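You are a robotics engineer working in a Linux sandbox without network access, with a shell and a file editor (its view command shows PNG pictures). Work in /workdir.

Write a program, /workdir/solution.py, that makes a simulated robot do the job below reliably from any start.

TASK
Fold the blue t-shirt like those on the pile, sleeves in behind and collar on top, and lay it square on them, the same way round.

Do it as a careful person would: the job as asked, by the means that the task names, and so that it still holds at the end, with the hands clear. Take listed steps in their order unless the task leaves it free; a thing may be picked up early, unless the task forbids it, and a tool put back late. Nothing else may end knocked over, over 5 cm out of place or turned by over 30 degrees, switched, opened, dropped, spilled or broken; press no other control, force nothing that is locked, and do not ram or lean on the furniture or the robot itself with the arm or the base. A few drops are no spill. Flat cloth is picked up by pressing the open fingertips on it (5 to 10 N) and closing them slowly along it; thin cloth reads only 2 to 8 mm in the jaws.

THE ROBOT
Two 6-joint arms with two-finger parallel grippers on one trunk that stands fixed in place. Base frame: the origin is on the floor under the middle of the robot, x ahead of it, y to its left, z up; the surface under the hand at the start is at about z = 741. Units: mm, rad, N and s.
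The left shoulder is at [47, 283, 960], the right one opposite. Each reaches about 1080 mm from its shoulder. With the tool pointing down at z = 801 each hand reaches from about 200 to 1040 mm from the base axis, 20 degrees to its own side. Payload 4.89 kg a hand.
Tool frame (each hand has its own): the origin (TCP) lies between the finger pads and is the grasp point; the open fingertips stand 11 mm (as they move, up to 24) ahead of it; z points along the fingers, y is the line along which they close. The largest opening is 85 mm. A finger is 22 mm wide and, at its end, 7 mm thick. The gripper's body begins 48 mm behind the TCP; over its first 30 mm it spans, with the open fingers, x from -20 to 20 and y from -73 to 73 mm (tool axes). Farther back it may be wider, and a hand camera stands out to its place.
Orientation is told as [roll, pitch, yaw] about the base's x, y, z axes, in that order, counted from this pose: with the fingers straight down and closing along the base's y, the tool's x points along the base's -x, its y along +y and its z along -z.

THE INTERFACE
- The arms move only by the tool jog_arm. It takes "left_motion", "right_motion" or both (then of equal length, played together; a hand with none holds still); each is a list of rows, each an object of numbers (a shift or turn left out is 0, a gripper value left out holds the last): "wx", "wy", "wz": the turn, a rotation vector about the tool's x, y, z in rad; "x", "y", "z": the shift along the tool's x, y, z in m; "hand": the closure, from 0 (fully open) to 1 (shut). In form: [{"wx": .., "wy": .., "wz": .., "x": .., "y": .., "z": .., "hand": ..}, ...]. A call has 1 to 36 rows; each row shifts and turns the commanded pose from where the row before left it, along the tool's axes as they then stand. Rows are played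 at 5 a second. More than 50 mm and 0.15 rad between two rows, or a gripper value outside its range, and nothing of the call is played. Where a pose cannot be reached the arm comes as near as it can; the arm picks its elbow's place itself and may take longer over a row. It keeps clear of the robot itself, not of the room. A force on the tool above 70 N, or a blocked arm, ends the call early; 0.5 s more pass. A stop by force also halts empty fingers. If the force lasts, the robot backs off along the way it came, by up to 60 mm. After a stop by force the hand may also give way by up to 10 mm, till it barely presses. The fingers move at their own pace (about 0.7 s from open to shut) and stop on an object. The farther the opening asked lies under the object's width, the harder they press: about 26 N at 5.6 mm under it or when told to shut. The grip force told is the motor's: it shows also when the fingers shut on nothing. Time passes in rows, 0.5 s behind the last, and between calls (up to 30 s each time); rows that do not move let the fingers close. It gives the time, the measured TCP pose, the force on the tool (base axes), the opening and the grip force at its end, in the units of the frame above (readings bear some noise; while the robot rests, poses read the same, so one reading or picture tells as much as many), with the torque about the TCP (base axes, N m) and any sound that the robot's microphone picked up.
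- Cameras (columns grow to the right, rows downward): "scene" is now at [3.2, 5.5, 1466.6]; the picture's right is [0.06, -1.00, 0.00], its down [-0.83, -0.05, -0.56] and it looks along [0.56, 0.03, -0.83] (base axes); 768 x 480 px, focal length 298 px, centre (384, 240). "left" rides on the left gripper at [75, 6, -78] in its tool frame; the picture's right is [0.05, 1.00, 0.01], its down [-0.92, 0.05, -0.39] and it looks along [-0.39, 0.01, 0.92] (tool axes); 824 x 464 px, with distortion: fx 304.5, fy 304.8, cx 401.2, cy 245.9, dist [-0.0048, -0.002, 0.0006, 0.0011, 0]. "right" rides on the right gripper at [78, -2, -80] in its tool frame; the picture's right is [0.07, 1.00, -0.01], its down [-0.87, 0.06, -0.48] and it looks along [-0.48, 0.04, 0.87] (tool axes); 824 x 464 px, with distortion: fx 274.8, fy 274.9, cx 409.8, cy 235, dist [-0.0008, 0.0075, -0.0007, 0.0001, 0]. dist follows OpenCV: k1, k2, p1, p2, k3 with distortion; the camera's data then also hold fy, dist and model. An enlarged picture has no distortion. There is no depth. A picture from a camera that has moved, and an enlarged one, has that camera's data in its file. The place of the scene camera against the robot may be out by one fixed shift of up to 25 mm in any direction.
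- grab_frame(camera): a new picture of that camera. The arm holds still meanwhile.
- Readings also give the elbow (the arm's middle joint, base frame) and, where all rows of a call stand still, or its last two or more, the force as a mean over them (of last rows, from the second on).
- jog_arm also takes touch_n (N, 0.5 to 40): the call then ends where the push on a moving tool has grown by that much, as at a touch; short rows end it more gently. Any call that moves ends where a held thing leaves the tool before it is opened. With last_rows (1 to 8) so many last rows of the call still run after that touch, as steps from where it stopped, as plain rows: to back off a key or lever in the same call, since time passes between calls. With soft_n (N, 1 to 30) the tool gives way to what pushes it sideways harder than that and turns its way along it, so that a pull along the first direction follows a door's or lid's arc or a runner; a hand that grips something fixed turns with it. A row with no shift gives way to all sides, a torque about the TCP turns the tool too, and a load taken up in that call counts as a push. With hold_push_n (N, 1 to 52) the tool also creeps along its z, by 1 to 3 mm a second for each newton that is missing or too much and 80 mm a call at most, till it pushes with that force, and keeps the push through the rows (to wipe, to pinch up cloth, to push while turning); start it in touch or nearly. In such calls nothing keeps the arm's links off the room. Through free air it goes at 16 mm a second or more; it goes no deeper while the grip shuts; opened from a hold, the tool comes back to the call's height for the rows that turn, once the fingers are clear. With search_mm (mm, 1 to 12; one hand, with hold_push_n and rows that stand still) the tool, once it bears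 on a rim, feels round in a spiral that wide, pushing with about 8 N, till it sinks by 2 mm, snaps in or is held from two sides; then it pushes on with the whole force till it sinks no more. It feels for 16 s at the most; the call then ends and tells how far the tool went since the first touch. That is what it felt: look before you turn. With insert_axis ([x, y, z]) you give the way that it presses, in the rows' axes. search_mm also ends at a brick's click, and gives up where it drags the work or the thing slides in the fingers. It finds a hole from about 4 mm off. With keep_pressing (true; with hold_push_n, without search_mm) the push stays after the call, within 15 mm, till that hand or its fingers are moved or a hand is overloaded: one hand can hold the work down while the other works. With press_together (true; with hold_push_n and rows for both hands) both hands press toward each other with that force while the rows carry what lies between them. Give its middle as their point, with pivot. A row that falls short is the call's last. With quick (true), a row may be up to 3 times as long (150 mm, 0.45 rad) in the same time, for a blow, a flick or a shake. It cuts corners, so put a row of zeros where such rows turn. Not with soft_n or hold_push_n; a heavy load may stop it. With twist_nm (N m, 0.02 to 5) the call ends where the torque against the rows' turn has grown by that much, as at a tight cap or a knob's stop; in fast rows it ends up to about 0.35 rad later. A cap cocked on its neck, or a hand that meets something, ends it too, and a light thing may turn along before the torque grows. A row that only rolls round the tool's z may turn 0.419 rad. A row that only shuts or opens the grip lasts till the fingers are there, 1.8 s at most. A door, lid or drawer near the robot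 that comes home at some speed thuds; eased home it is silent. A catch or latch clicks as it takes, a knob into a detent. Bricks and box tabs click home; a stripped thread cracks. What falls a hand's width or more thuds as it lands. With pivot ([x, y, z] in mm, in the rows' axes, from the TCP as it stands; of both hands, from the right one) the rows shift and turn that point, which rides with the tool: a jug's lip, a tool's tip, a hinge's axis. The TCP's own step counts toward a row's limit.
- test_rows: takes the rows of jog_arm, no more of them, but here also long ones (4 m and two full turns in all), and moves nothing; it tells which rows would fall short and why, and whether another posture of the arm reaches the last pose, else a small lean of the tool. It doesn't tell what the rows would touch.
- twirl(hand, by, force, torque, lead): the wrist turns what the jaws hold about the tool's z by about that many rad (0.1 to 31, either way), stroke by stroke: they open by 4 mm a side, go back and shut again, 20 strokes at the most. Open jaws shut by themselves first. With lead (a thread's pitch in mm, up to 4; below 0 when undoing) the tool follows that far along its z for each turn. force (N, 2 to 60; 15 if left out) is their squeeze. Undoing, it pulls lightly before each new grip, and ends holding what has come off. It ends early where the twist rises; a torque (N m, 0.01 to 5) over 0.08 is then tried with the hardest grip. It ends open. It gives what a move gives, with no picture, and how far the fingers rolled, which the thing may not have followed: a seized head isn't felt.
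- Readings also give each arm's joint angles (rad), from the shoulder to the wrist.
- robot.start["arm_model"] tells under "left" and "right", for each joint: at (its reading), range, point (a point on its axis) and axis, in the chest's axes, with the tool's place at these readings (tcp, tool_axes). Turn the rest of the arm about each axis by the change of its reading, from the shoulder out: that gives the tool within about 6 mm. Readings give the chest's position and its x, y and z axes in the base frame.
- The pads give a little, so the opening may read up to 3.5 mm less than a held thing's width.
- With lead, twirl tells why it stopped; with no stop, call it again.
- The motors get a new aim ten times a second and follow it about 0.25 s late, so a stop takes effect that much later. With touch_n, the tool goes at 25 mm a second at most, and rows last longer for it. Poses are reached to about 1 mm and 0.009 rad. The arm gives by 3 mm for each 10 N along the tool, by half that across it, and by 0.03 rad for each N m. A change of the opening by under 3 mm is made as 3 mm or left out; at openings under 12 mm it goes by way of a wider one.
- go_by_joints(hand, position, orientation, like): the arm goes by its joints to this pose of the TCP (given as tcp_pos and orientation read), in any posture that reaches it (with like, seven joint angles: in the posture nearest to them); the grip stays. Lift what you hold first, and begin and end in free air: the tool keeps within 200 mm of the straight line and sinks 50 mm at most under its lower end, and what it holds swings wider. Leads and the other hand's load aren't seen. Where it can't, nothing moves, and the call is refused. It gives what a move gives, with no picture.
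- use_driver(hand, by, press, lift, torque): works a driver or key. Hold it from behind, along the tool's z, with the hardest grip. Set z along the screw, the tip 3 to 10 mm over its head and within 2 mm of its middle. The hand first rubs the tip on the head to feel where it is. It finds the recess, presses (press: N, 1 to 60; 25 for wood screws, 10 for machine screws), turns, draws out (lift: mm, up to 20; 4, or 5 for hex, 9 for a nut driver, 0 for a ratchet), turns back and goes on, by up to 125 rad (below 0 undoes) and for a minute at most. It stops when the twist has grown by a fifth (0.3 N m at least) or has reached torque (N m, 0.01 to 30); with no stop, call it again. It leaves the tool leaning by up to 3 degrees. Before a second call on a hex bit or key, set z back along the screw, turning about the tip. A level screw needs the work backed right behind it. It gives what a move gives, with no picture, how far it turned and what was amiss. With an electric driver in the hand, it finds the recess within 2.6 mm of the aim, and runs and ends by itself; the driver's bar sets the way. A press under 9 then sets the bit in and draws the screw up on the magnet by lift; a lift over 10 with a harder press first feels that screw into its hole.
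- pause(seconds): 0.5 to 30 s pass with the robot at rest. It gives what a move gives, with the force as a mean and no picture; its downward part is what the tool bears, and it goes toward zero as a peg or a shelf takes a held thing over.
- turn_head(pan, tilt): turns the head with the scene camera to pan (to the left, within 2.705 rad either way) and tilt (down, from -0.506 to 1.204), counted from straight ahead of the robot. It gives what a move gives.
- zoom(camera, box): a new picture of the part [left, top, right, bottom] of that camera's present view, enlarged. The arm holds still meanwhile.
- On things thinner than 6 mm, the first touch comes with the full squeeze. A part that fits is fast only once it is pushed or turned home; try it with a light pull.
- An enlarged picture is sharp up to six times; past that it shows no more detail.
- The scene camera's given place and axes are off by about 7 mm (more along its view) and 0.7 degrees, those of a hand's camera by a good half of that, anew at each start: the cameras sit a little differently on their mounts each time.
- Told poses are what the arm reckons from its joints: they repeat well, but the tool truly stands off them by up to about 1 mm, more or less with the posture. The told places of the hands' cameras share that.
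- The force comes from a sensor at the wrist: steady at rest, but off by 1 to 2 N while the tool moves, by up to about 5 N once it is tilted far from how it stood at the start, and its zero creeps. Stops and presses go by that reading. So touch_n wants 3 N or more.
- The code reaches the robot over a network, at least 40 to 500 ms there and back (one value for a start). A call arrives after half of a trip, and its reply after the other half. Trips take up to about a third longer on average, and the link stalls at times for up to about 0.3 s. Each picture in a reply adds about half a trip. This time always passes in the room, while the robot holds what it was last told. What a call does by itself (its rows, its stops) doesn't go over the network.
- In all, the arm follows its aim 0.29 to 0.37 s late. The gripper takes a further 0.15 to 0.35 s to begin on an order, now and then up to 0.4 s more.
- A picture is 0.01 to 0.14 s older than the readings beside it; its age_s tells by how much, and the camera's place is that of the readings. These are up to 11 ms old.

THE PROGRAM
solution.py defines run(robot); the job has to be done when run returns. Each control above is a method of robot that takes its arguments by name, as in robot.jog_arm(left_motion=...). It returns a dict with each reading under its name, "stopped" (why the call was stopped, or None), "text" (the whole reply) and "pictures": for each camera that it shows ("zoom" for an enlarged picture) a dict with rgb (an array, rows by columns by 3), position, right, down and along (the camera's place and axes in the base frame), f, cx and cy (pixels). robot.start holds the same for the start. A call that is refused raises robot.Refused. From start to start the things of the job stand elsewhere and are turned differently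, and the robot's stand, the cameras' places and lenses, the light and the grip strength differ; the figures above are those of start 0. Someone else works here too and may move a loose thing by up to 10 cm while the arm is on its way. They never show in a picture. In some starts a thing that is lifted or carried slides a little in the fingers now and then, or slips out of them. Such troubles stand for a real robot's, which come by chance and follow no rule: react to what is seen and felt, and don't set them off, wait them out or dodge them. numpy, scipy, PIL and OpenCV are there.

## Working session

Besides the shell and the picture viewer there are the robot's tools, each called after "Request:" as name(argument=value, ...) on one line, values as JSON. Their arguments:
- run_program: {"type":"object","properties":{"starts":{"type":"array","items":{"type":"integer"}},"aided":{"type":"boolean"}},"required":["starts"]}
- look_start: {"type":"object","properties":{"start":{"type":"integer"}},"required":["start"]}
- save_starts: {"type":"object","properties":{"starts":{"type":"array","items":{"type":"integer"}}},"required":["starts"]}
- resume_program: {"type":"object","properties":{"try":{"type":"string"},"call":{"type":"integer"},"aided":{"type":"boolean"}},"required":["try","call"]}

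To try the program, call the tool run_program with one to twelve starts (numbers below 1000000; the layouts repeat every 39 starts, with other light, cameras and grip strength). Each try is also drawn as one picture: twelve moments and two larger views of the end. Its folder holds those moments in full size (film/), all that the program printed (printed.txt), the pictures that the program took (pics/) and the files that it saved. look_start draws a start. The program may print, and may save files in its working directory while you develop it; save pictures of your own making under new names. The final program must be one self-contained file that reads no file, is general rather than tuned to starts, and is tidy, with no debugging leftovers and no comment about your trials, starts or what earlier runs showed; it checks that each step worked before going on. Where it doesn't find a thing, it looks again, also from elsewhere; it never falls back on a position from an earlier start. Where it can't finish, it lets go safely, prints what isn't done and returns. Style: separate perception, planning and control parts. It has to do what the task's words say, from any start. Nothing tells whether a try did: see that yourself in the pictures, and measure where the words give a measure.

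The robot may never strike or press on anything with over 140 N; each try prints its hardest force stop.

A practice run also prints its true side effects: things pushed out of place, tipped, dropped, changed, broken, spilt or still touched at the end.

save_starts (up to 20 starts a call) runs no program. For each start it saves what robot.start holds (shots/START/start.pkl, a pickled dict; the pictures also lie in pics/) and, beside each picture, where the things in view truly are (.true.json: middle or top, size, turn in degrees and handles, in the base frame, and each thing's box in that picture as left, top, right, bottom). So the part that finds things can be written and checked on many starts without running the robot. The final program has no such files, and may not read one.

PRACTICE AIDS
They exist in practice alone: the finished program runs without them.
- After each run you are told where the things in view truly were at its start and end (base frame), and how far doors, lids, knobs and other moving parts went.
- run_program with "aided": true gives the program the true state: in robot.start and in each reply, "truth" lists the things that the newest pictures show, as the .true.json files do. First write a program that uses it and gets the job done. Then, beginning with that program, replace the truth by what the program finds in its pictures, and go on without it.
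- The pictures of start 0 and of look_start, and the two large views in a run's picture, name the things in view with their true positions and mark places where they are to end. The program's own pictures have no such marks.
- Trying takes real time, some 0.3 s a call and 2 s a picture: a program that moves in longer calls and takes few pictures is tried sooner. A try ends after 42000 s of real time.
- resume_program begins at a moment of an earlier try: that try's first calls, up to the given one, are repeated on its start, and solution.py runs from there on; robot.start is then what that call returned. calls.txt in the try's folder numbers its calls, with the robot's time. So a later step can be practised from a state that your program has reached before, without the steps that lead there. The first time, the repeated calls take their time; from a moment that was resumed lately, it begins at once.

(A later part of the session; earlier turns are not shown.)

Request:
run_program(starts=[12,17,16], aided=true)

```text
start 12: the program ran to its end; ended at 153 s after 90 calls; force stops 0; side effects: none; picture: runs/014_start12/film.png
truly, at the start (base frame, mm): blue t-shirt middle [644.0, 50.0, 733.0], its own corners (two of the hem, then the upper outer ends) [[541.0, -216.0, 733.0], [359.0, 62.0, 733.0], [602.0, 324.0, 734.0], [878.0, -99.0, 734.0]], the middle of its top edge [813.0, 161.0, 733.0], 100% lying open; folded t-shirt middle [530.0, -430.0, 761.0]; folded t-shirt middle [538.0, -433.0, 741.0]
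truly, at the end (base frame, mm): blue t-shirt middle [657.0, 22.0, 735.0], its own corners (two of the hem, then the upper outer ends) [[539.0, -217.0, 733.0], [448.0, -68.0, 747.0], [766.0, 58.0, 745.0], [874.0, -93.0, 735.0]], the middle of its top edge [804.0, 165.0, 733.0], 78% lying open; folded t-shirt middle [530.0, -430.0, 761.0]; folded t-shirt middle [538.0, -433.0, 741.0]
Stopped: the side does not stay folded in. Not done: folding in the second side, folding the shirt in half, laying it on the pile, making sure that it lies square.

start 17: the program ran to its end; ended at 175 s after 103 calls; force stops 0; side effects: none; picture: runs/014_start17/film.png
truly, at the start (base frame, mm): blue t-shirt middle [633.0, -53.0, 750.0], its own corners (two of the hem, then the upper outer ends) [[439.0, -263.0, 749.0], [372.0, 63.0, 749.0], [694.0, 217.0, 750.0], [796.0, -277.0, 750.0]], the middle of its top edge [831.0, -12.0, 749.0], 100% lying open; folded t-shirt middle [533.0, -489.0, 777.0]; folded t-shirt middle [541.0, -493.0, 757.0]
truly, at the end (base frame, mm): blue t-shirt middle [529.0, -458.0, 802.0], its own corners (two of the hem, then the upper outer ends) [[595.0, -519.0, 795.0], [540.0, -550.0, 797.0], [583.0, -466.0, 810.0], [495.0, -491.0, 805.0]], the middle of its top edge [559.0, -544.0, 793.0], 23% lying open; folded t-shirt middle [533.0, -490.0, 776.0]; folded t-shirt middle [541.0, -493.0, 757.0]
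Stopped: an edge of the shirt lies 32 mm off the pile's. Not done: making sure that it lies square.

start 16: the program ran to its end; ended at 155 s after 98 calls; force stops 0; side effects: none; picture: runs/014_start16/film.png
truly, at the start (base frame, mm): blue t-shirt middle [551.0, -19.0, 732.0], its own corners (two of the hem, then the upper outer ends) [[317.0, -183.0, 732.0], [321.0, 150.0, 732.0], [668.0, 232.0, 733.0], [662.0, -272.0, 733.0]], the middle of its top edge [753.0, -21.0, 732.0], 100% lying open; folded t-shirt middle [416.0, -444.0, 760.0]; folded t-shirt middle [413.0, -437.0, 740.0]
truly, at the end (base frame, mm): blue t-shirt middle [407.0, -465.0, 785.0], its own corners (two of the hem, then the upper outer ends) [[421.0, -386.0, 782.0], [444.0, -386.0, 778.0], [368.0, -420.0, 798.0], [465.0, -457.0, 781.0]], the middle of its top edge [435.0, -378.0, 780.0], 22% lying open; folded t-shirt middle [416.0, -444.0, 759.0]; folded t-shirt middle [413.0, -436.0, 740.0]
The blue t-shirt lies folded on the pile.
```

```bash
cd /workdir; for s in 12 17 16; do echo == $s; grep -v '^J.*None$' runs/014_start$s/log.txt | sed 's/\.0\b//g' | cut -c1-230; done
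```

```text
== 12
FOUND table 731.6 731 pile box(529 -426 z769 a-66.1 L211 W179) cams [[0, 6, -1], [2, -3, 3]]
TRUTH flat own [[0, -165, 1], [1, 167, 3], [349, 252, 2], [345, -253, 2]] neck [435, -1, 1] corners [[1, 167, 3], [0, -165, 1], [345, -253, 2], [349, 252, 2]] mid [232, 0, 1] top 7
TRUTH shirt own [[-1, -165, 1], [9, 10, 15], [342, -67, 13], [345, -253, 3]] neck [434, -1, 1] corners [[1, 82, 2], [-1, -165, 1], [345, -253, 3], [432, 80, 7]] mid [232, -35, 3] top 21
MOVED 40
TRUTH shirt own [[-1, -164, 1], [9, 10, 15], [342, -67, 13], [345, -253, 3]] neck [434, -1, 1] corners [[1, 82, 2], [-1, -164, 1], [345, -253, 3], [432, 80, 7]] mid [232, -35, 3] top 21
MOVED 50
TRUTH shirt own [[-1, -165, 1], [9, 10, 15], [342, -67, 13], [346, -253, 3]] neck [434, -1, 1] corners [[1, 82, 2], [-1, -165, 1], [346, -253, 3], [432, 80, 7]] mid [232, -35, 3] top 21
MOVED 60
TRUTH shirt own [[-1, -165, 1], [9, 10, 15], [342, -67, 13], [345, -253, 3]] neck [434, -1, 1] corners [[1, 82, 2], [-1, -165, 1], [345, -253, 3], [432, 80, 7]] mid [232, -35, 3] top 21
MOVED 70
TRUTH shirt own [[-1, -164, 1], [9, 10, 15], [342, -67, 13], [345, -253, 3]] neck [434, 0, 1] corners [[1, 82, 2], [-1, -164, 1], [345, -253, 3], [432, 80, 7]] mid [232, -35, 3] top 21
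MOVED 80
TRUTH shirt own [[-1, -165, 1], [9, 10, 15], [342, -67, 13], [345, -253, 3]] neck [434, -1, 1] corners [[1, 82, 2], [-1, -165, 1], [345, -253, 3], [432, 80, 7]] mid [232, -35, 3] top 21
PRINT Stopped: the side does not stay folded in. Not done: folding in the second side, folding the shirt in half, laying it on the pile, making sure that it lies square.
TRUTH final own [[-187, 94, -36], [-360, 71, -22], [-346, 413, -24], [-164, 451, -34]] neck [-428, 491, -36] corners [[-430, 50, -35], [-187, 94, -36], [-164, 451, -34], [-507, 474, -30]] mid [-357, 299, -34] top -16
== 17
FOUND table 747.4 747 pile box(532 -485 z783 a-68.7 L212 W181) cams [[1, -0, 2], [6, -1, -6]]
TRUTH flat own [[-1, -167, 2], [-1, 166, 2], [345, 253, 2], [347, -252, 2]] neck [434, 1, 2] corners [[-1, 166, 2], [-1, -167, 2], [347, -252, 2], [345, 253, 2]] mid [231, 0, 2] top 7
TRUTH shirt own [[3, -166, 2], [8, 18, 21], [337, -70, 12], [343, -251, 1]] neck [432, -3, 2] corners [[1, 69, 2], [3, -166, 2], [343, -251, 1], [427, 78, 6]] mid [231, -39, 5] top 30
TRUTH shirt own [[9, -38, 11], [8, 29, 22], [336, -67, 12], [335, 44, 19]] neck [431, -2, 2] corners [[2, 73, 2], [5, -105, 4], [426, -92, 7], [426, 80, 6]] mid [231, -11, 7] top 29
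TRUTH shirt own [[10, -36, 11], [9, 28, 22], [333, -66, 12], [328, 44, 19]] neck [420, 0, 2] corners [[3, 73, 2], [5, -103, 6], [416, -90, 7], [408, 82, 8]] mid [228, -11, 7] top 29
PACKET box(492 -97 z747 a-168 L181 W177) off [10, -2] turn -1.6 overhang 27
TRUTH packet own [[83, 23, 11], [81, -43, 19], [3, 60, 15], [2, -48, 16]] neck [83, -9, 13] corners [[84, -86, 2], [89, 90, 5], [-113, 92, 15], [-108, -84, 28]] mid [-17, 1, 13] top 37
PLAN [[-1, 0.5, 0.7, -1], [1, 0.65, 0, 1]] [ 567. -139.] -69 False
PACKET box(559 -141 z747 a-78.9 L183 W177) off [-2, -7] turn -10.4 overhang 29
TRUTH packet own [[87, 23, 11], [85, -42, 18], [5, 61, 15], [6, -48, 18]] neck [87, -6, 12] corners [[-106, -81, 30], [89, -86, 2], [93, 91, 6], [-110, 93, 15]] mid [-14, 2, 13] top 37
PLAN [[-1, 0.5, 0.7, -1], [1, 0.65, 0, 1]] [ 559. -141.] -79 True
SHORT left 5.3 0 time: 168.3 left_tcp_pos: [437.7, 348.9, 1134.7] left_orientation: [0, 0.003, 0] left_contact_force: [0.3, 0.1, 0.1] left_moment: [-0.03, 0.05, -0.02] left_finger_gap: 85.1 left_finger_force: 0.1 
PACKET box(532 -467 z783 a-71.2 L187 W173) off [-16, 6] turn -2.5 overhang 14
TRUTH packet own [[69, 43, 12], [81, -19, 14], [15, 49, 27], [10, -42, 22]] neck [81, 1, 10] corners [[-91, -86, 24], [84, -85, 12], [92, 65, 22], [-95, 88, 14]] mid [-10, 0, 19] top 50
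PRINT Stopped: an edge of the shirt lies 32 mm off the pile's. Not done: making sure that it lies square.
TRUTH final own [[55, 46, 12], [64, -16, 14], [1, 54, 27], [-7, -37, 22]] neck [65, 4, 10] corners [[-110, -76, 24], [64, -83, 12], [79, 67, 22], [-107, 98, 14]] mid [-26, 7, 19] top 50
== 16
FOUND table 730.5 730 pile box(412 -445 z765 a66.8 L214 W181) cams [[-3, 0, 1], [-6, 0, 13]]
TRUTH flat own [[0, -167, 1], [1, 166, 1], [348, 251, 1], [346, -253, 1]] neck [435, -1, 1] corners [[0, -167, 1], [346, -253, 1], [348, 251, 1], [1, 166, 1]] mid [233, -1, 1] top 6
TRUTH shirt own [[1, -166, 1], [8, 5, 16], [346, -61, 9], [347, -254, 1]] neck [435, -1, 1] corners [[0, 77, 1], [1, -166, 1], [347, -254, 1], [426, 87, 10]] mid [233, -35, 3] top 17
TRUTH shirt own [[8, -18, 13], [8, 9, 17], [344, -61, 9], [340, 58, 14]] neck [432, 0, 1] corners [[1, -85, 1], [426, -88, 10], [424, 88, 10], [2, 78, 1]] mid [232, -3, 5] top 20
TRUTH shirt own [[9, -20, 13], [9, 9, 17], [341, -60, 9], [336, 58, 13]] neck [423, 0, 1] corners [[5, -89, 1], [416, -85, 7], [412, 85, 4], [3, 77, 1]] mid [231, -3, 5] top 20
PACKET box(406 -12 z731 a174.3 L182 W171) off [8, -2] turn -4.2 overhang 27
TRUTH packet own [[83, 17, 12], [83, -11, 15], [4, 60, 17], [9, -55, 9]] neck [88, 1, 17] corners [[87, 84, 1], [-112, 82, 15], [-105, -84, 9], [88, -82, 1]] mid [-17, 1, 12] top 45
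PLAN [[1, 0.65, -0.7, 1], [-1, 0.8, 0, 1]] [465. -81.] 67 False
PACKET box(457 -81 z731 a75.9 L189 W171) off [-2, 7] turn 9.1 overhang 22
TRUTH packet own [[87, 12, 14], [84, -17, 16], [9, 56, 17], [12, -58, 8]] neck [89, -7, 17] corners [[-112, 79, 16], [-103, -87, 8], [95, -86, 1], [93, 82, 1]] mid [-14, -3, 12] top 42
PLAN [[1, 0.65, -0.7, 1], [-1, 0.8, 0, 1]] [457. -81.] 76 True
SHORT left 5 0 time: 140.8 left_tcp_pos: [338.6, -467.5, 921.1] left_orientation: [0.779, -0.539, -2.449] left_contact_force: [-1.9, 0, -0.2] left_moment: [0.07, -0.23, 0.3] left_finger_gap: 4.6 left_finger_force:
PACKET box(412 -448 z765 a66.8 L173 W169) off [-3, -1] turn 0.1 overhang 29
TRUTH packet own [[61, 16, 17], [70, -5, 13], [9, 51, 33], [13, -52, 16]] neck [74, 6, 15] corners [[-108, 82, 20], [-98, -85, 7], [81, -72, 27], [85, 66, 23]] mid [-17, -2, 20] top 47
EDGE 24
PRINT The blue t-shirt lies folded on the pile.
TRUTH final own [[58, 15, 17], [67, -6, 13], [5, 50, 33], [10, -53, 16]] neck [70, 5, 15] corners [[-111, 81, 20], [-101, -86, 7], [78, -73, 27], [82, 65, 23]] mid [-21, -3, 20] top 47
```

```bash
cd /workdir; ls; ls runs | tail -20; wc -l src/*; cat src/a_geometry.py src/b_perception.py
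```

```text
dev
pics
runs
shots
solution.py
src
start0
012_start2
012_start5
012_start7
012_start8
012_start9
013_start0
013_start1
013_start10
013_start12
013_start14
013_start15
013_start16
013_start17
013_start2
013_start3
013_start4
013_start6
014_start12
014_start16
014_start17
  195 src/a_geometry.py
  239 src/b_perception.py
  256 src/c_planning.py
  212 src/d_control.py
  215 src/e_job.py
 1117 total
"""Fold the blue t-shirt and lay it on the pile of folded ones.

The shirt lies on its front. Both hands fold its sides in with the sleeves, then its collar end
down to the hem. One hand turns the packet on the table; both take it by its sides, carry it to
the pile and lay it down, fold first. A hand camera looks from above before and after each step.

Lengths are in mm, angles in rad and forces in N, all in the robot's base frame.
"""
from collections import namedtuple
from itertools import product

import cv2
import numpy as np
from scipy.optimize import least_squares
from scipy.spatial import cKDTree
from scipy.spatial.transform import Rotation

HANDS = ("left", "right")
UP = np.array([0.0, 0.0, 1.0])
NOMINAL_TABLE_Z = 741.0
FULL_GAP = 85.0
FINGER_WIDTH = 22.0
FINGER_THICKNESS = 7.0


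class Unfinished(Exception):
    """The job cannot go on; the message tells why."""


# ------------------------------------------------------------------------------------ geometry

def unit(vector):
    return vector / np.linalg.norm(vector, axis=-1, keepdims=True)


def dot(a, b):
    return (a * b).sum(-1)


def wrap(angle):
    return (angle + np.pi) % (2 * np.pi) - np.pi


def rotation(vector):
    return Rotation.from_rotvec(vector).as_matrix()


def turn_between(axes, other):
    """The rotation vector, in the first axes, that leads to the other axes."""
    return Rotation.from_matrix(axes.T @ other).as_rotvec()


class Frame:
    """A level frame on a garment: u points to the collar, v to the left of that."""

    def __init__(self, origin, angle):
        self.origin = np.array(origin, float)
        self.angle = angle
        self.u = np.array([np.cos(angle), np.sin(angle), 0.0])
        self.v = np.array([-np.sin(angle), np.cos(angle), 0.0])

    def point(self, u, v, height=0.0):
        return self.origin + u * self.u + v * self.v + height * UP

    def shifted(self, u, v, height=0.0):
        return Frame(self.point(u, v, height), self.angle)

    def toward(self, other, share):
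        return Frame(self.origin + share * (other.origin - self.origin),
                     self.angle + share * wrap(other.angle - self.angle))

    def local(self, points):
        """The u and the v of points."""
        return (points - self.origin) @ self.u, (points - self.origin) @ self.v


Pose = namedtuple("Pose", "tcp axes gap")


def tip_lead(gap):
    """How far the fingertips stand ahead of the TCP at an opening."""
    return np.interp(gap, [0, 20, 40, 60, 75, 85], [24, 23.7, 22, 18.5, 14.5, 11])


def pointing_down(yaw):
    return rotation(UP * yaw) @ np.diag([-1.0, 1.0, -1.0])


def tips_at(point, axes, gap):
    """The pose with the middle between the fingertips at a point."""
    return Pose(point - axes[:, 2] * tip_lead(gap), axes, gap)


def tips_of(pose):
    return pose.tcp + pose.axes[:, 2] * tip_lead(pose.gap)


def to_finger(side, axes, gap):
    """From the middle between the fingertips to the one that lies toward `side`."""
    return axes[:, 1] * np.sign(axes[:, 1] @ side) * gap / 2


def finger_at(point, side, axes, gap):
    """The pose with the fingertip that lies toward `side` at a point."""
    return tips_at(point - to_finger(side, axes, gap), axes, gap)


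def finger_of(pose, side):
    return tips_of(pose) + to_finger(side, pose.axes, pose.gap)


Posture = namedtuple("Posture", "span roll zero_roll balls radii")


def clearance(balls, other_balls, radii):
    """The least distance between two arms, over all moments of their ways."""
    distances = np.linalg.norm(balls[..., :, None, :] - other_balls[..., None, :, :], axis=-1)
    return (distances - radii[:, None] - radii).min()


class ArmModel:
    """Closed-form kinematics of one arm, elbow up, with its links as a chain of balls."""

    MAX_SPAN, MIN_SPAN, MAX_ROLL = 808.0, 175.0, 2.95
    HAND_BALLS = 8

    def __init__(self, start, hand):
        model = start["arm_model"][hand]
        points, axes = np.array(model["point"]), np.array(model["axis"])
        to_tool = np.array(model["tcp"]) - points[5]
        self.base = points[0] + start["chest position"]
        self.offset = (points[5] - points[0]) @ axes[1]
        self.upper = np.linalg.norm(np.cross(points[3] - points[1], axes[1]))
        self.fore = np.linalg.norm(np.cross(points[4] - points[3], axes[1]))
        self.link, self.tool = abs(to_tool @ axes[5]), abs(to_tool @ axes[6])

    def posture(self, tcp, axes):
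        """The arm at a tool pose, or at an array of them. `span` is from shoulder to wrist."""
        x, y, z = axes[..., 0], axes[..., 1], axes[..., 2]
        flange = tcp - self.tool * z
        dx, dy, _ = np.moveaxis(flange - self.base, -1, 0)
        yaw = np.arctan2(dy, dx) - np.arcsin(np.clip(self.offset / np.hypot(dx, dy), -1, 1))
        ahead = np.stack([np.cos(yaw), np.sin(yaw), 0 * yaw], -1)
        across = np.cross(UP, ahead)
        back = unit(np.cross(across, z))
        knuckle = flange + self.link * back
        wrist = knuckle - self.offset * across
        out, up = dot(wrist - self.base, ahead), dot(wrist - self.base, UP)
        span = np.hypot(out, up)
        cosine = (span ** 2 + self.upper ** 2 - self.fore ** 2) / (2 * span * self.upper)
        slope = (np.arctan2(up, out) + np.arccos(np.clip(cosine, -1, 1)))[..., None]
        elbow = self.base + self.upper * (ahead * np.cos(slope) + UP * np.sin(slope))
        base, inward = self.base + 0 * ahead, across * np.sign(self.offset)
        palm, camera = tcp - 70 * z, tcp - 80 * z + 85 * x
        links = [(base, base + 150 * inward, 65, 3),
                 (base + 138 * inward, elbow + 138 * inward, 52, 7),
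                 (elbow + 150 * inward, elbow, 62, 3),
                 (elbow, wrist, 44, 7),
                 (wrist - 15 * inward, knuckle, 42, 3),
                 (knuckle + 20 * back, flange, 42, 3),
                 (flange - 20 * z, tcp - 90 * z, 42, 4),
                 (palm - 42 * y, palm + 42 * y, 26, 3),
                 (camera, camera, 25, 1)]
        balls = [a + (b - a) * share for a, b, _, n in links for share in np.linspace(0, 1, n)]
        radii = [radius for _, _, radius, n in links for _ in range(n)]
        roll = np.arctan2(dot(np.cross(back, x), z), dot(back, x))
        return Posture(span, roll, back, np.stack(balls, -2), np.array(radii, float))

    def postures(self, paths):
        return self.posture(np.array([[pose.tcp for pose in path] for path in paths]),
                            np.array([[pose.axes for pose in path] for path in paths]))

    def within_reach(self, pose):
        """The pose, leant about the fingertips toward the shoulder as far as the reach needs."""
        tips = tips_of(pose)
        hinge = unit(np.cross(UP, self.base - tips))
        for lean in np.arange(0, 0.8, 0.01):
            leant = tips_at(tips, rotation(hinge * lean) @ pose.axes, pose.gap)
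            if self.posture(leant.tcp, leant.axes).span <= self.MAX_SPAN + 4:
                return leant
        return pose

    def way(self, start, goal, steps):
        """Poses along a straight line on which the last joint stays within its range."""
        rolls = [self.posture(pose.tcp, pose.axes).roll for pose in (start, goal)]
        poses = []
        for share in np.linspace(0, 1, steps + 1)[1:]:
            tcp = start.tcp + share * (goal.tcp - start.tcp)
            z = unit(start.axes[:, 2] + share * (goal.axes[:, 2] - start.axes[:, 2]))
            zero_roll = self.posture(tcp, np.column_stack([z, z, z])).zero_roll
            x = rotation(z * np.interp(share, [0, 1], rolls)) @ zero_roll
            poses.append(Pose(tcp, np.column_stack([x, np.cross(z, x), z]), goal.gap))
        return poses


# ---------------------------------------------------------------------------------- perception

def project(picture, points):
    """The columns and rows at which a picture shows points; -1 behind the camera."""
    rays = points - np.array(picture["position"])
    depth = rays @ picture["along"]
    x, y = (rays @ picture[axis] / np.maximum(depth, 1.0) for axis in ("right", "down"))
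    k1, k2, p1, p2, k3 = picture.get("dist", [0.0] * 5)
    r2 = x * x + y * y
    radial = 1 + k1 * r2 + k2 * r2 ** 2 + k3 * r2 ** 3
    column = picture["f"] * (x * radial + 2 * p1 * x * y + p2 * (r2 + 2 * x * x))
    row = picture.get("fy", picture["f"]) * (y * radial + p1 * (r2 + 2 * y * y) + 2 * p2 * x * y)
    in_front = (depth > 1.0) & (r2 < 4.0)
    return (np.where(in_front, column + picture["cx"] - 0.5, -1),
            np.where(in_front, row + picture["cy"] - 0.5, -1))


def camera_offset(picture, pose):
    """How far a hand's camera sits off its told place, in tool axes, by its open fingertips."""
    brightness = cv2.GaussianBlur(np.asarray(picture["rgb"], np.float32).max(-1), (0, 0), 1.0)
    corners = np.array([[FINGER_WIDTH / 2 - 0.5, side * pose.gap / 2, tip_lead(pose.gap) - 0.5]
                        for side in (1, -1)])

    def pixels(offset):
        return np.transpose(project(picture, pose.tcp + (corners - offset) @ pose.axes.T))

    found, half = [], 45
    for side, expected in zip((1, -1), pixels(0.0)):
        patch = cv2.getRectSubPix(brightness, (2 * half + 1,) * 2, tuple(map(float, expected)))
        rows, columns = np.nonzero(patch <= np.percentile(patch, [2, 75]) @ [0.6, 0.4])
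        corner = np.argmin(rows + side * columns)
        found.append(expected + [columns[corner] - half, rows[corner] - half])
    fit = least_squares(lambda offset: (pixels(offset) - found).ravel(), np.zeros(3))
    return fit.x if abs(fit.fun).max() < 2.5 and np.linalg.norm(fit.x) < 22 else None


def lay_flat(picture, balls, points):
    """A picture's colours at points, and the points' distances from the camera.

    Colours are logarithms, counted from that of the table, the palest thing in view, so that a
    cast drops out. The distance is infinite outside the picture and behind the `balls`.
    """
    columns, rows = np.float32(project(picture, points))
    image = cv2.GaussianBlur(np.asarray(picture["rgb"], np.float32), (0, 0), 0.8)
    rgb = cv2.remap(image, columns, rows, cv2.INTER_LINEAR) + 4
    seen = ((columns >= 0) & (columns <= image.shape[1] - 1)
            & (rows >= 0) & (rows <= image.shape[0] - 1))
    rays = points - picture["position"]
    distance = np.linalg.norm(rays, axis=-1)
    for centre, radius in balls:
        ball = centre - picture["position"]
        seen &= rays @ ball < distance * np.sqrt(max(ball @ ball - radius ** 2, 0.0))
    paleness = rgb.min(-1) * seen
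    pale = paleness >= (np.percentile(paleness[seen], 90) if seen.any() else 0)
    return np.log(rgb / np.median(rgb[pale], 0)), np.where(seen, distance, np.inf)


class TopView:
    """Pictures laid onto the level plane through `centre`, with its cells sorted by colour.

    `shots` pairs each picture with the balls that stand for the arms. Each cell takes its colour
    from the nearest camera that sees it.
    """

    def __init__(self, shots, centre, radius, cells=480):
        steps = np.linspace(-radius, radius, cells)
        self.cell = steps[1] - steps[0]
        self.points = centre + np.stack(np.meshgrid(steps, steps, [0.0]), -1)[:, :, 0]
        colours, distances = zip(*(lay_flat(*shot, self.points) for shot in shots))
        nearest = np.argmin(distances, 0)[..., None]
        red, green, blue = np.moveaxis(np.choose(nearest, colours), -1, 0)
        self.seen = np.isfinite(distances).any(0)
        self.shade = green
        self.blue = self.seen & (blue - red > 0.27) & (blue > -1.3)
        self.yellow = self.seen & (green - blue > 0.33) & (red - green < 0.33) & (red > -1.3)
        self.table = self.seen & (abs(blue - red) < 0.15) & (green > -0.5)

    def outlines(self, mask):
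        """The outlines of a mask's patches, the largest first."""
        mask = cv2.morphologyEx(mask.astype(np.uint8), cv2.MORPH_OPEN, np.ones((3, 3), np.uint8))
        contours = cv2.findContours(mask, cv2.RETR_EXTERNAL, cv2.CHAIN_APPROX_NONE)[0]
        found = [Outline(self.points[c[:, 0, 1], c[:, 0, 0]]) for c in contours if len(c) > 20]
        return sorted(found, key=lambda outline: -outline.area)

    def depth_in(self, outline):
        """For each cell, how far it lies inside an outline; negative outside."""
        corners = np.round((outline.points - self.points[0, 0])[:, :2] / self.cell)
        inside = cv2.fillPoly(np.zeros(self.seen.shape, np.uint8), [corners.astype(np.int32)], 1)
        return self.cell * (cv2.distanceTransform(inside, cv2.DIST_L2, 5)
                            - cv2.distanceTransform(1 - inside, cv2.DIST_L2, 5))

    def share_around(self, outline, mask, near, far):
        depth = self.depth_in(outline)
        return mask[(depth < -near) & (depth > -far)].mean()

    def shows_all_of(self, outline):
        low, high = self.points[2, 2, :2], self.points[-3, -3, :2]
        within = ((outline.points[:, :2] > low) & (outline.points[:, :2] < high)).all()
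        return within and self.share_around(outline, self.seen, 0, 3 * self.cell) > 0.99

    def shirt(self):
        """The outline of the blue shirt, however it is folded, or None."""
        return next((o for o in self.outlines(self.blue) if o.area > 15e3), None)

    def pile(self):
        """The outline of the pile's top shirt, a compact patch with table around it, or None."""
        return next((o for o in self.outlines(self.yellow)
                     if 15e3 < o.area < 80e3 and o.radius < 220
                     and self.share_around(o, self.table, 25, 50) > 0.4), None)

    def contradicts(self, outline, margin, flat):
        """Whether table shows inside an outline, or blue outside that of the flat shirt."""
        depth = self.depth_in(outline)
        wrong = self.table & (depth > margin)
        if flat:
            wrong |= self.blue & (depth < -margin - 8)
        return wrong.sum() * self.cell ** 2 > 900


Box = namedtuple("Box", "frame length width")


class Outline:
    """The edge of a garment as seen from above."""

    def __init__(self, points):
        self.points = points
        moments = cv2.moments(points[:, :2].astype(np.float32))
        self.area = max(moments["m00"], 1.0)
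        self.centre = np.array([moments["m10"] / self.area, moments["m01"] / self.area,
                                points[0, 2]])
        self.radius = np.linalg.norm(points - self.centre, axis=1).max()

    def farthest(self, direction):
        return self.points[np.argmax(self.points @ direction)]

    def mirror_angle(self):
        """The direction, up to half a turn, of the line about which it is most symmetric."""
        angles = np.radians(np.arange(360))
        extent = ((self.points - self.centre)[:, :2] @ [np.cos(angles), np.sin(angles)]).max(0)
        errors = [np.abs(extent - extent[(k - np.arange(360)) % 360]).mean() for k in range(360)]
        return np.radians(np.argmin(errors) / 2)

    def edge(self, frame):
        """Distance and slant of the middle part of the edge that a frame's u points to."""
        u, v = frame.local(self.points)
        stations = v.min() + np.ptp(v) * np.linspace(0.15, 0.85, 15)
        reach = [u[abs(v - station) < 4].max() for station in stations]
        return np.mean(reach), -np.arctan(np.polyfit(stations, reach, 1)[0])

    def box(self, angle):
        """The rectangle along its edges, with the collar end near the direction `angle`."""
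        tightest = np.radians(cv2.minAreaRect(self.points[:, :2].astype(np.float32))[2])
        angle += wrap(4 * (tightest - angle)) / 4
        for _ in range(3):
            edges = [self.edge(Frame(self.centre, angle + k * np.pi / 2)) for k in range(4)]
            (collar, left, end, right), slants = zip(*edges)
            angle += np.average(slants[1:], weights=[collar + end, left + right, collar + end])
        frame = Frame(self.centre, angle).shifted((collar - end) / 2, (left - right) / 2)
        return Box(frame, collar + end, left + right)

    def overhang(self, box):
        """How far it sticks out of a rectangle."""
        u, v = box.frame.local(self.points)
        return max(abs(u).max() - box.length / 2, abs(v).max() - box.width / 2)


def edge_error(box, other):
    """How far a rectangle's edges lie off those of another, at the worst corner."""
    errors = []
    for end, side in product((1, -1), repeat=2):
        u, v = other.frame.local(box.frame.point(end * box.length / 2, side * box.width / 2))
        errors += [abs(u - end * other.length / 2), abs(v - side * other.width / 2)]
    return max(errors)


def hem_corner(outline, frame, side):
    return outline.farthest(side * frame.v - frame.u)


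def sleeve_direction(frame, side):
    """The line that halves the angle of a sleeve's outer corner."""
    return unit(side * frame.v + 0.2 * frame.u)


def flat_shirt_frame(outline):
    """The frame of the shirt lying open, with its origin in the middle of the hem."""
    frame = Frame(outline.centre, outline.mirror_angle())
    sleeves = (outline.farthest(frame.v) + outline.farthest(-frame.v)) / 2
    if frame.local(sleeves)[0] < 0:
        frame = Frame(outline.centre, wrap(frame.angle + np.pi))
    return Frame((hem_corner(outline, frame, 1) + hem_corner(outline, frame, -1)) / 2, frame.angle)


def follow(frame, before, after):
    """Where a frame on the shirt has gone, by the parts of its outline that kept their shape."""
    old, new = (outline.points[:, :2] @ [1, 1j] for outline in (before, after))
    tree = cKDTree(after.points[:, :2])
    fits = []
    for shift in (0j, (after.centre - before.centre)[:2] @ [1, 1j]):
        turn = 1 + 0j
        for _ in range(40):
            moved = old * turn + shift
            distances, nearest = tree.query(np.column_stack([moved.real, moved.imag]))
            kept = distances < max(2.5 * np.percentile(distances, 40), 6.0)
            a, b = old[kept], new[nearest[kept]]
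            turn = np.exp(1j * np.angle(np.vdot(a - a.mean(), b - b.mean())))
            shift = b.mean() - turn * a.mean()
        fits.append((np.minimum(distances, 8.0).mean(), turn, shift))
    _, turn, shift = min(fits, key=lambda fit: fit[0])
    origin = (frame.origin[:2] @ [1, 1j]) * turn + shift
    return Frame([origin.real, origin.imag, frame.origin[2]], frame.angle + np.angle(turn))


def height_by_parallax(outlines, cameras):
    """The z of an outline that two cameras, side by side, have seen on one assumed plane."""
    baseline = (cameras[1] - cameras[0])[:2]
    parallax = (outlines[0].centre - outlines[1].centre)[:2] @ baseline / (baseline @ baseline)
    assumed = outlines[0].centre[2]
    return assumed + (cameras[0][2] - assumed) * parallax / (1 + parallax)


def collar_scores(view, outline):
    """For the four ways round of a folded shirt: its box, and how plainly a collar shows."""
    def blurred(size):
        return cv2.GaussianBlur(view.shade, (0, 0), size / view.cell)

    seams = np.maximum(blurred(4.0) - blurred(1.5), 0)
    inside = view.depth_in(outline) > 10
    angle = outline.box(0.0).frame.angle
    scored = []
    for quarter in range(4):
        box = outline.box(angle + quarter * np.pi / 2)
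        u, v = box.frame.local(view.points)
        neckline = inside & (np.hypot(u - box.length / 2, v) < 0.35 * box.width)
        scored.append((np.sqrt((seams[neckline] ** 2).mean()) * box.length / box.width, box))
    return sorted(scored, key=lambda pair: -pair[0])
```

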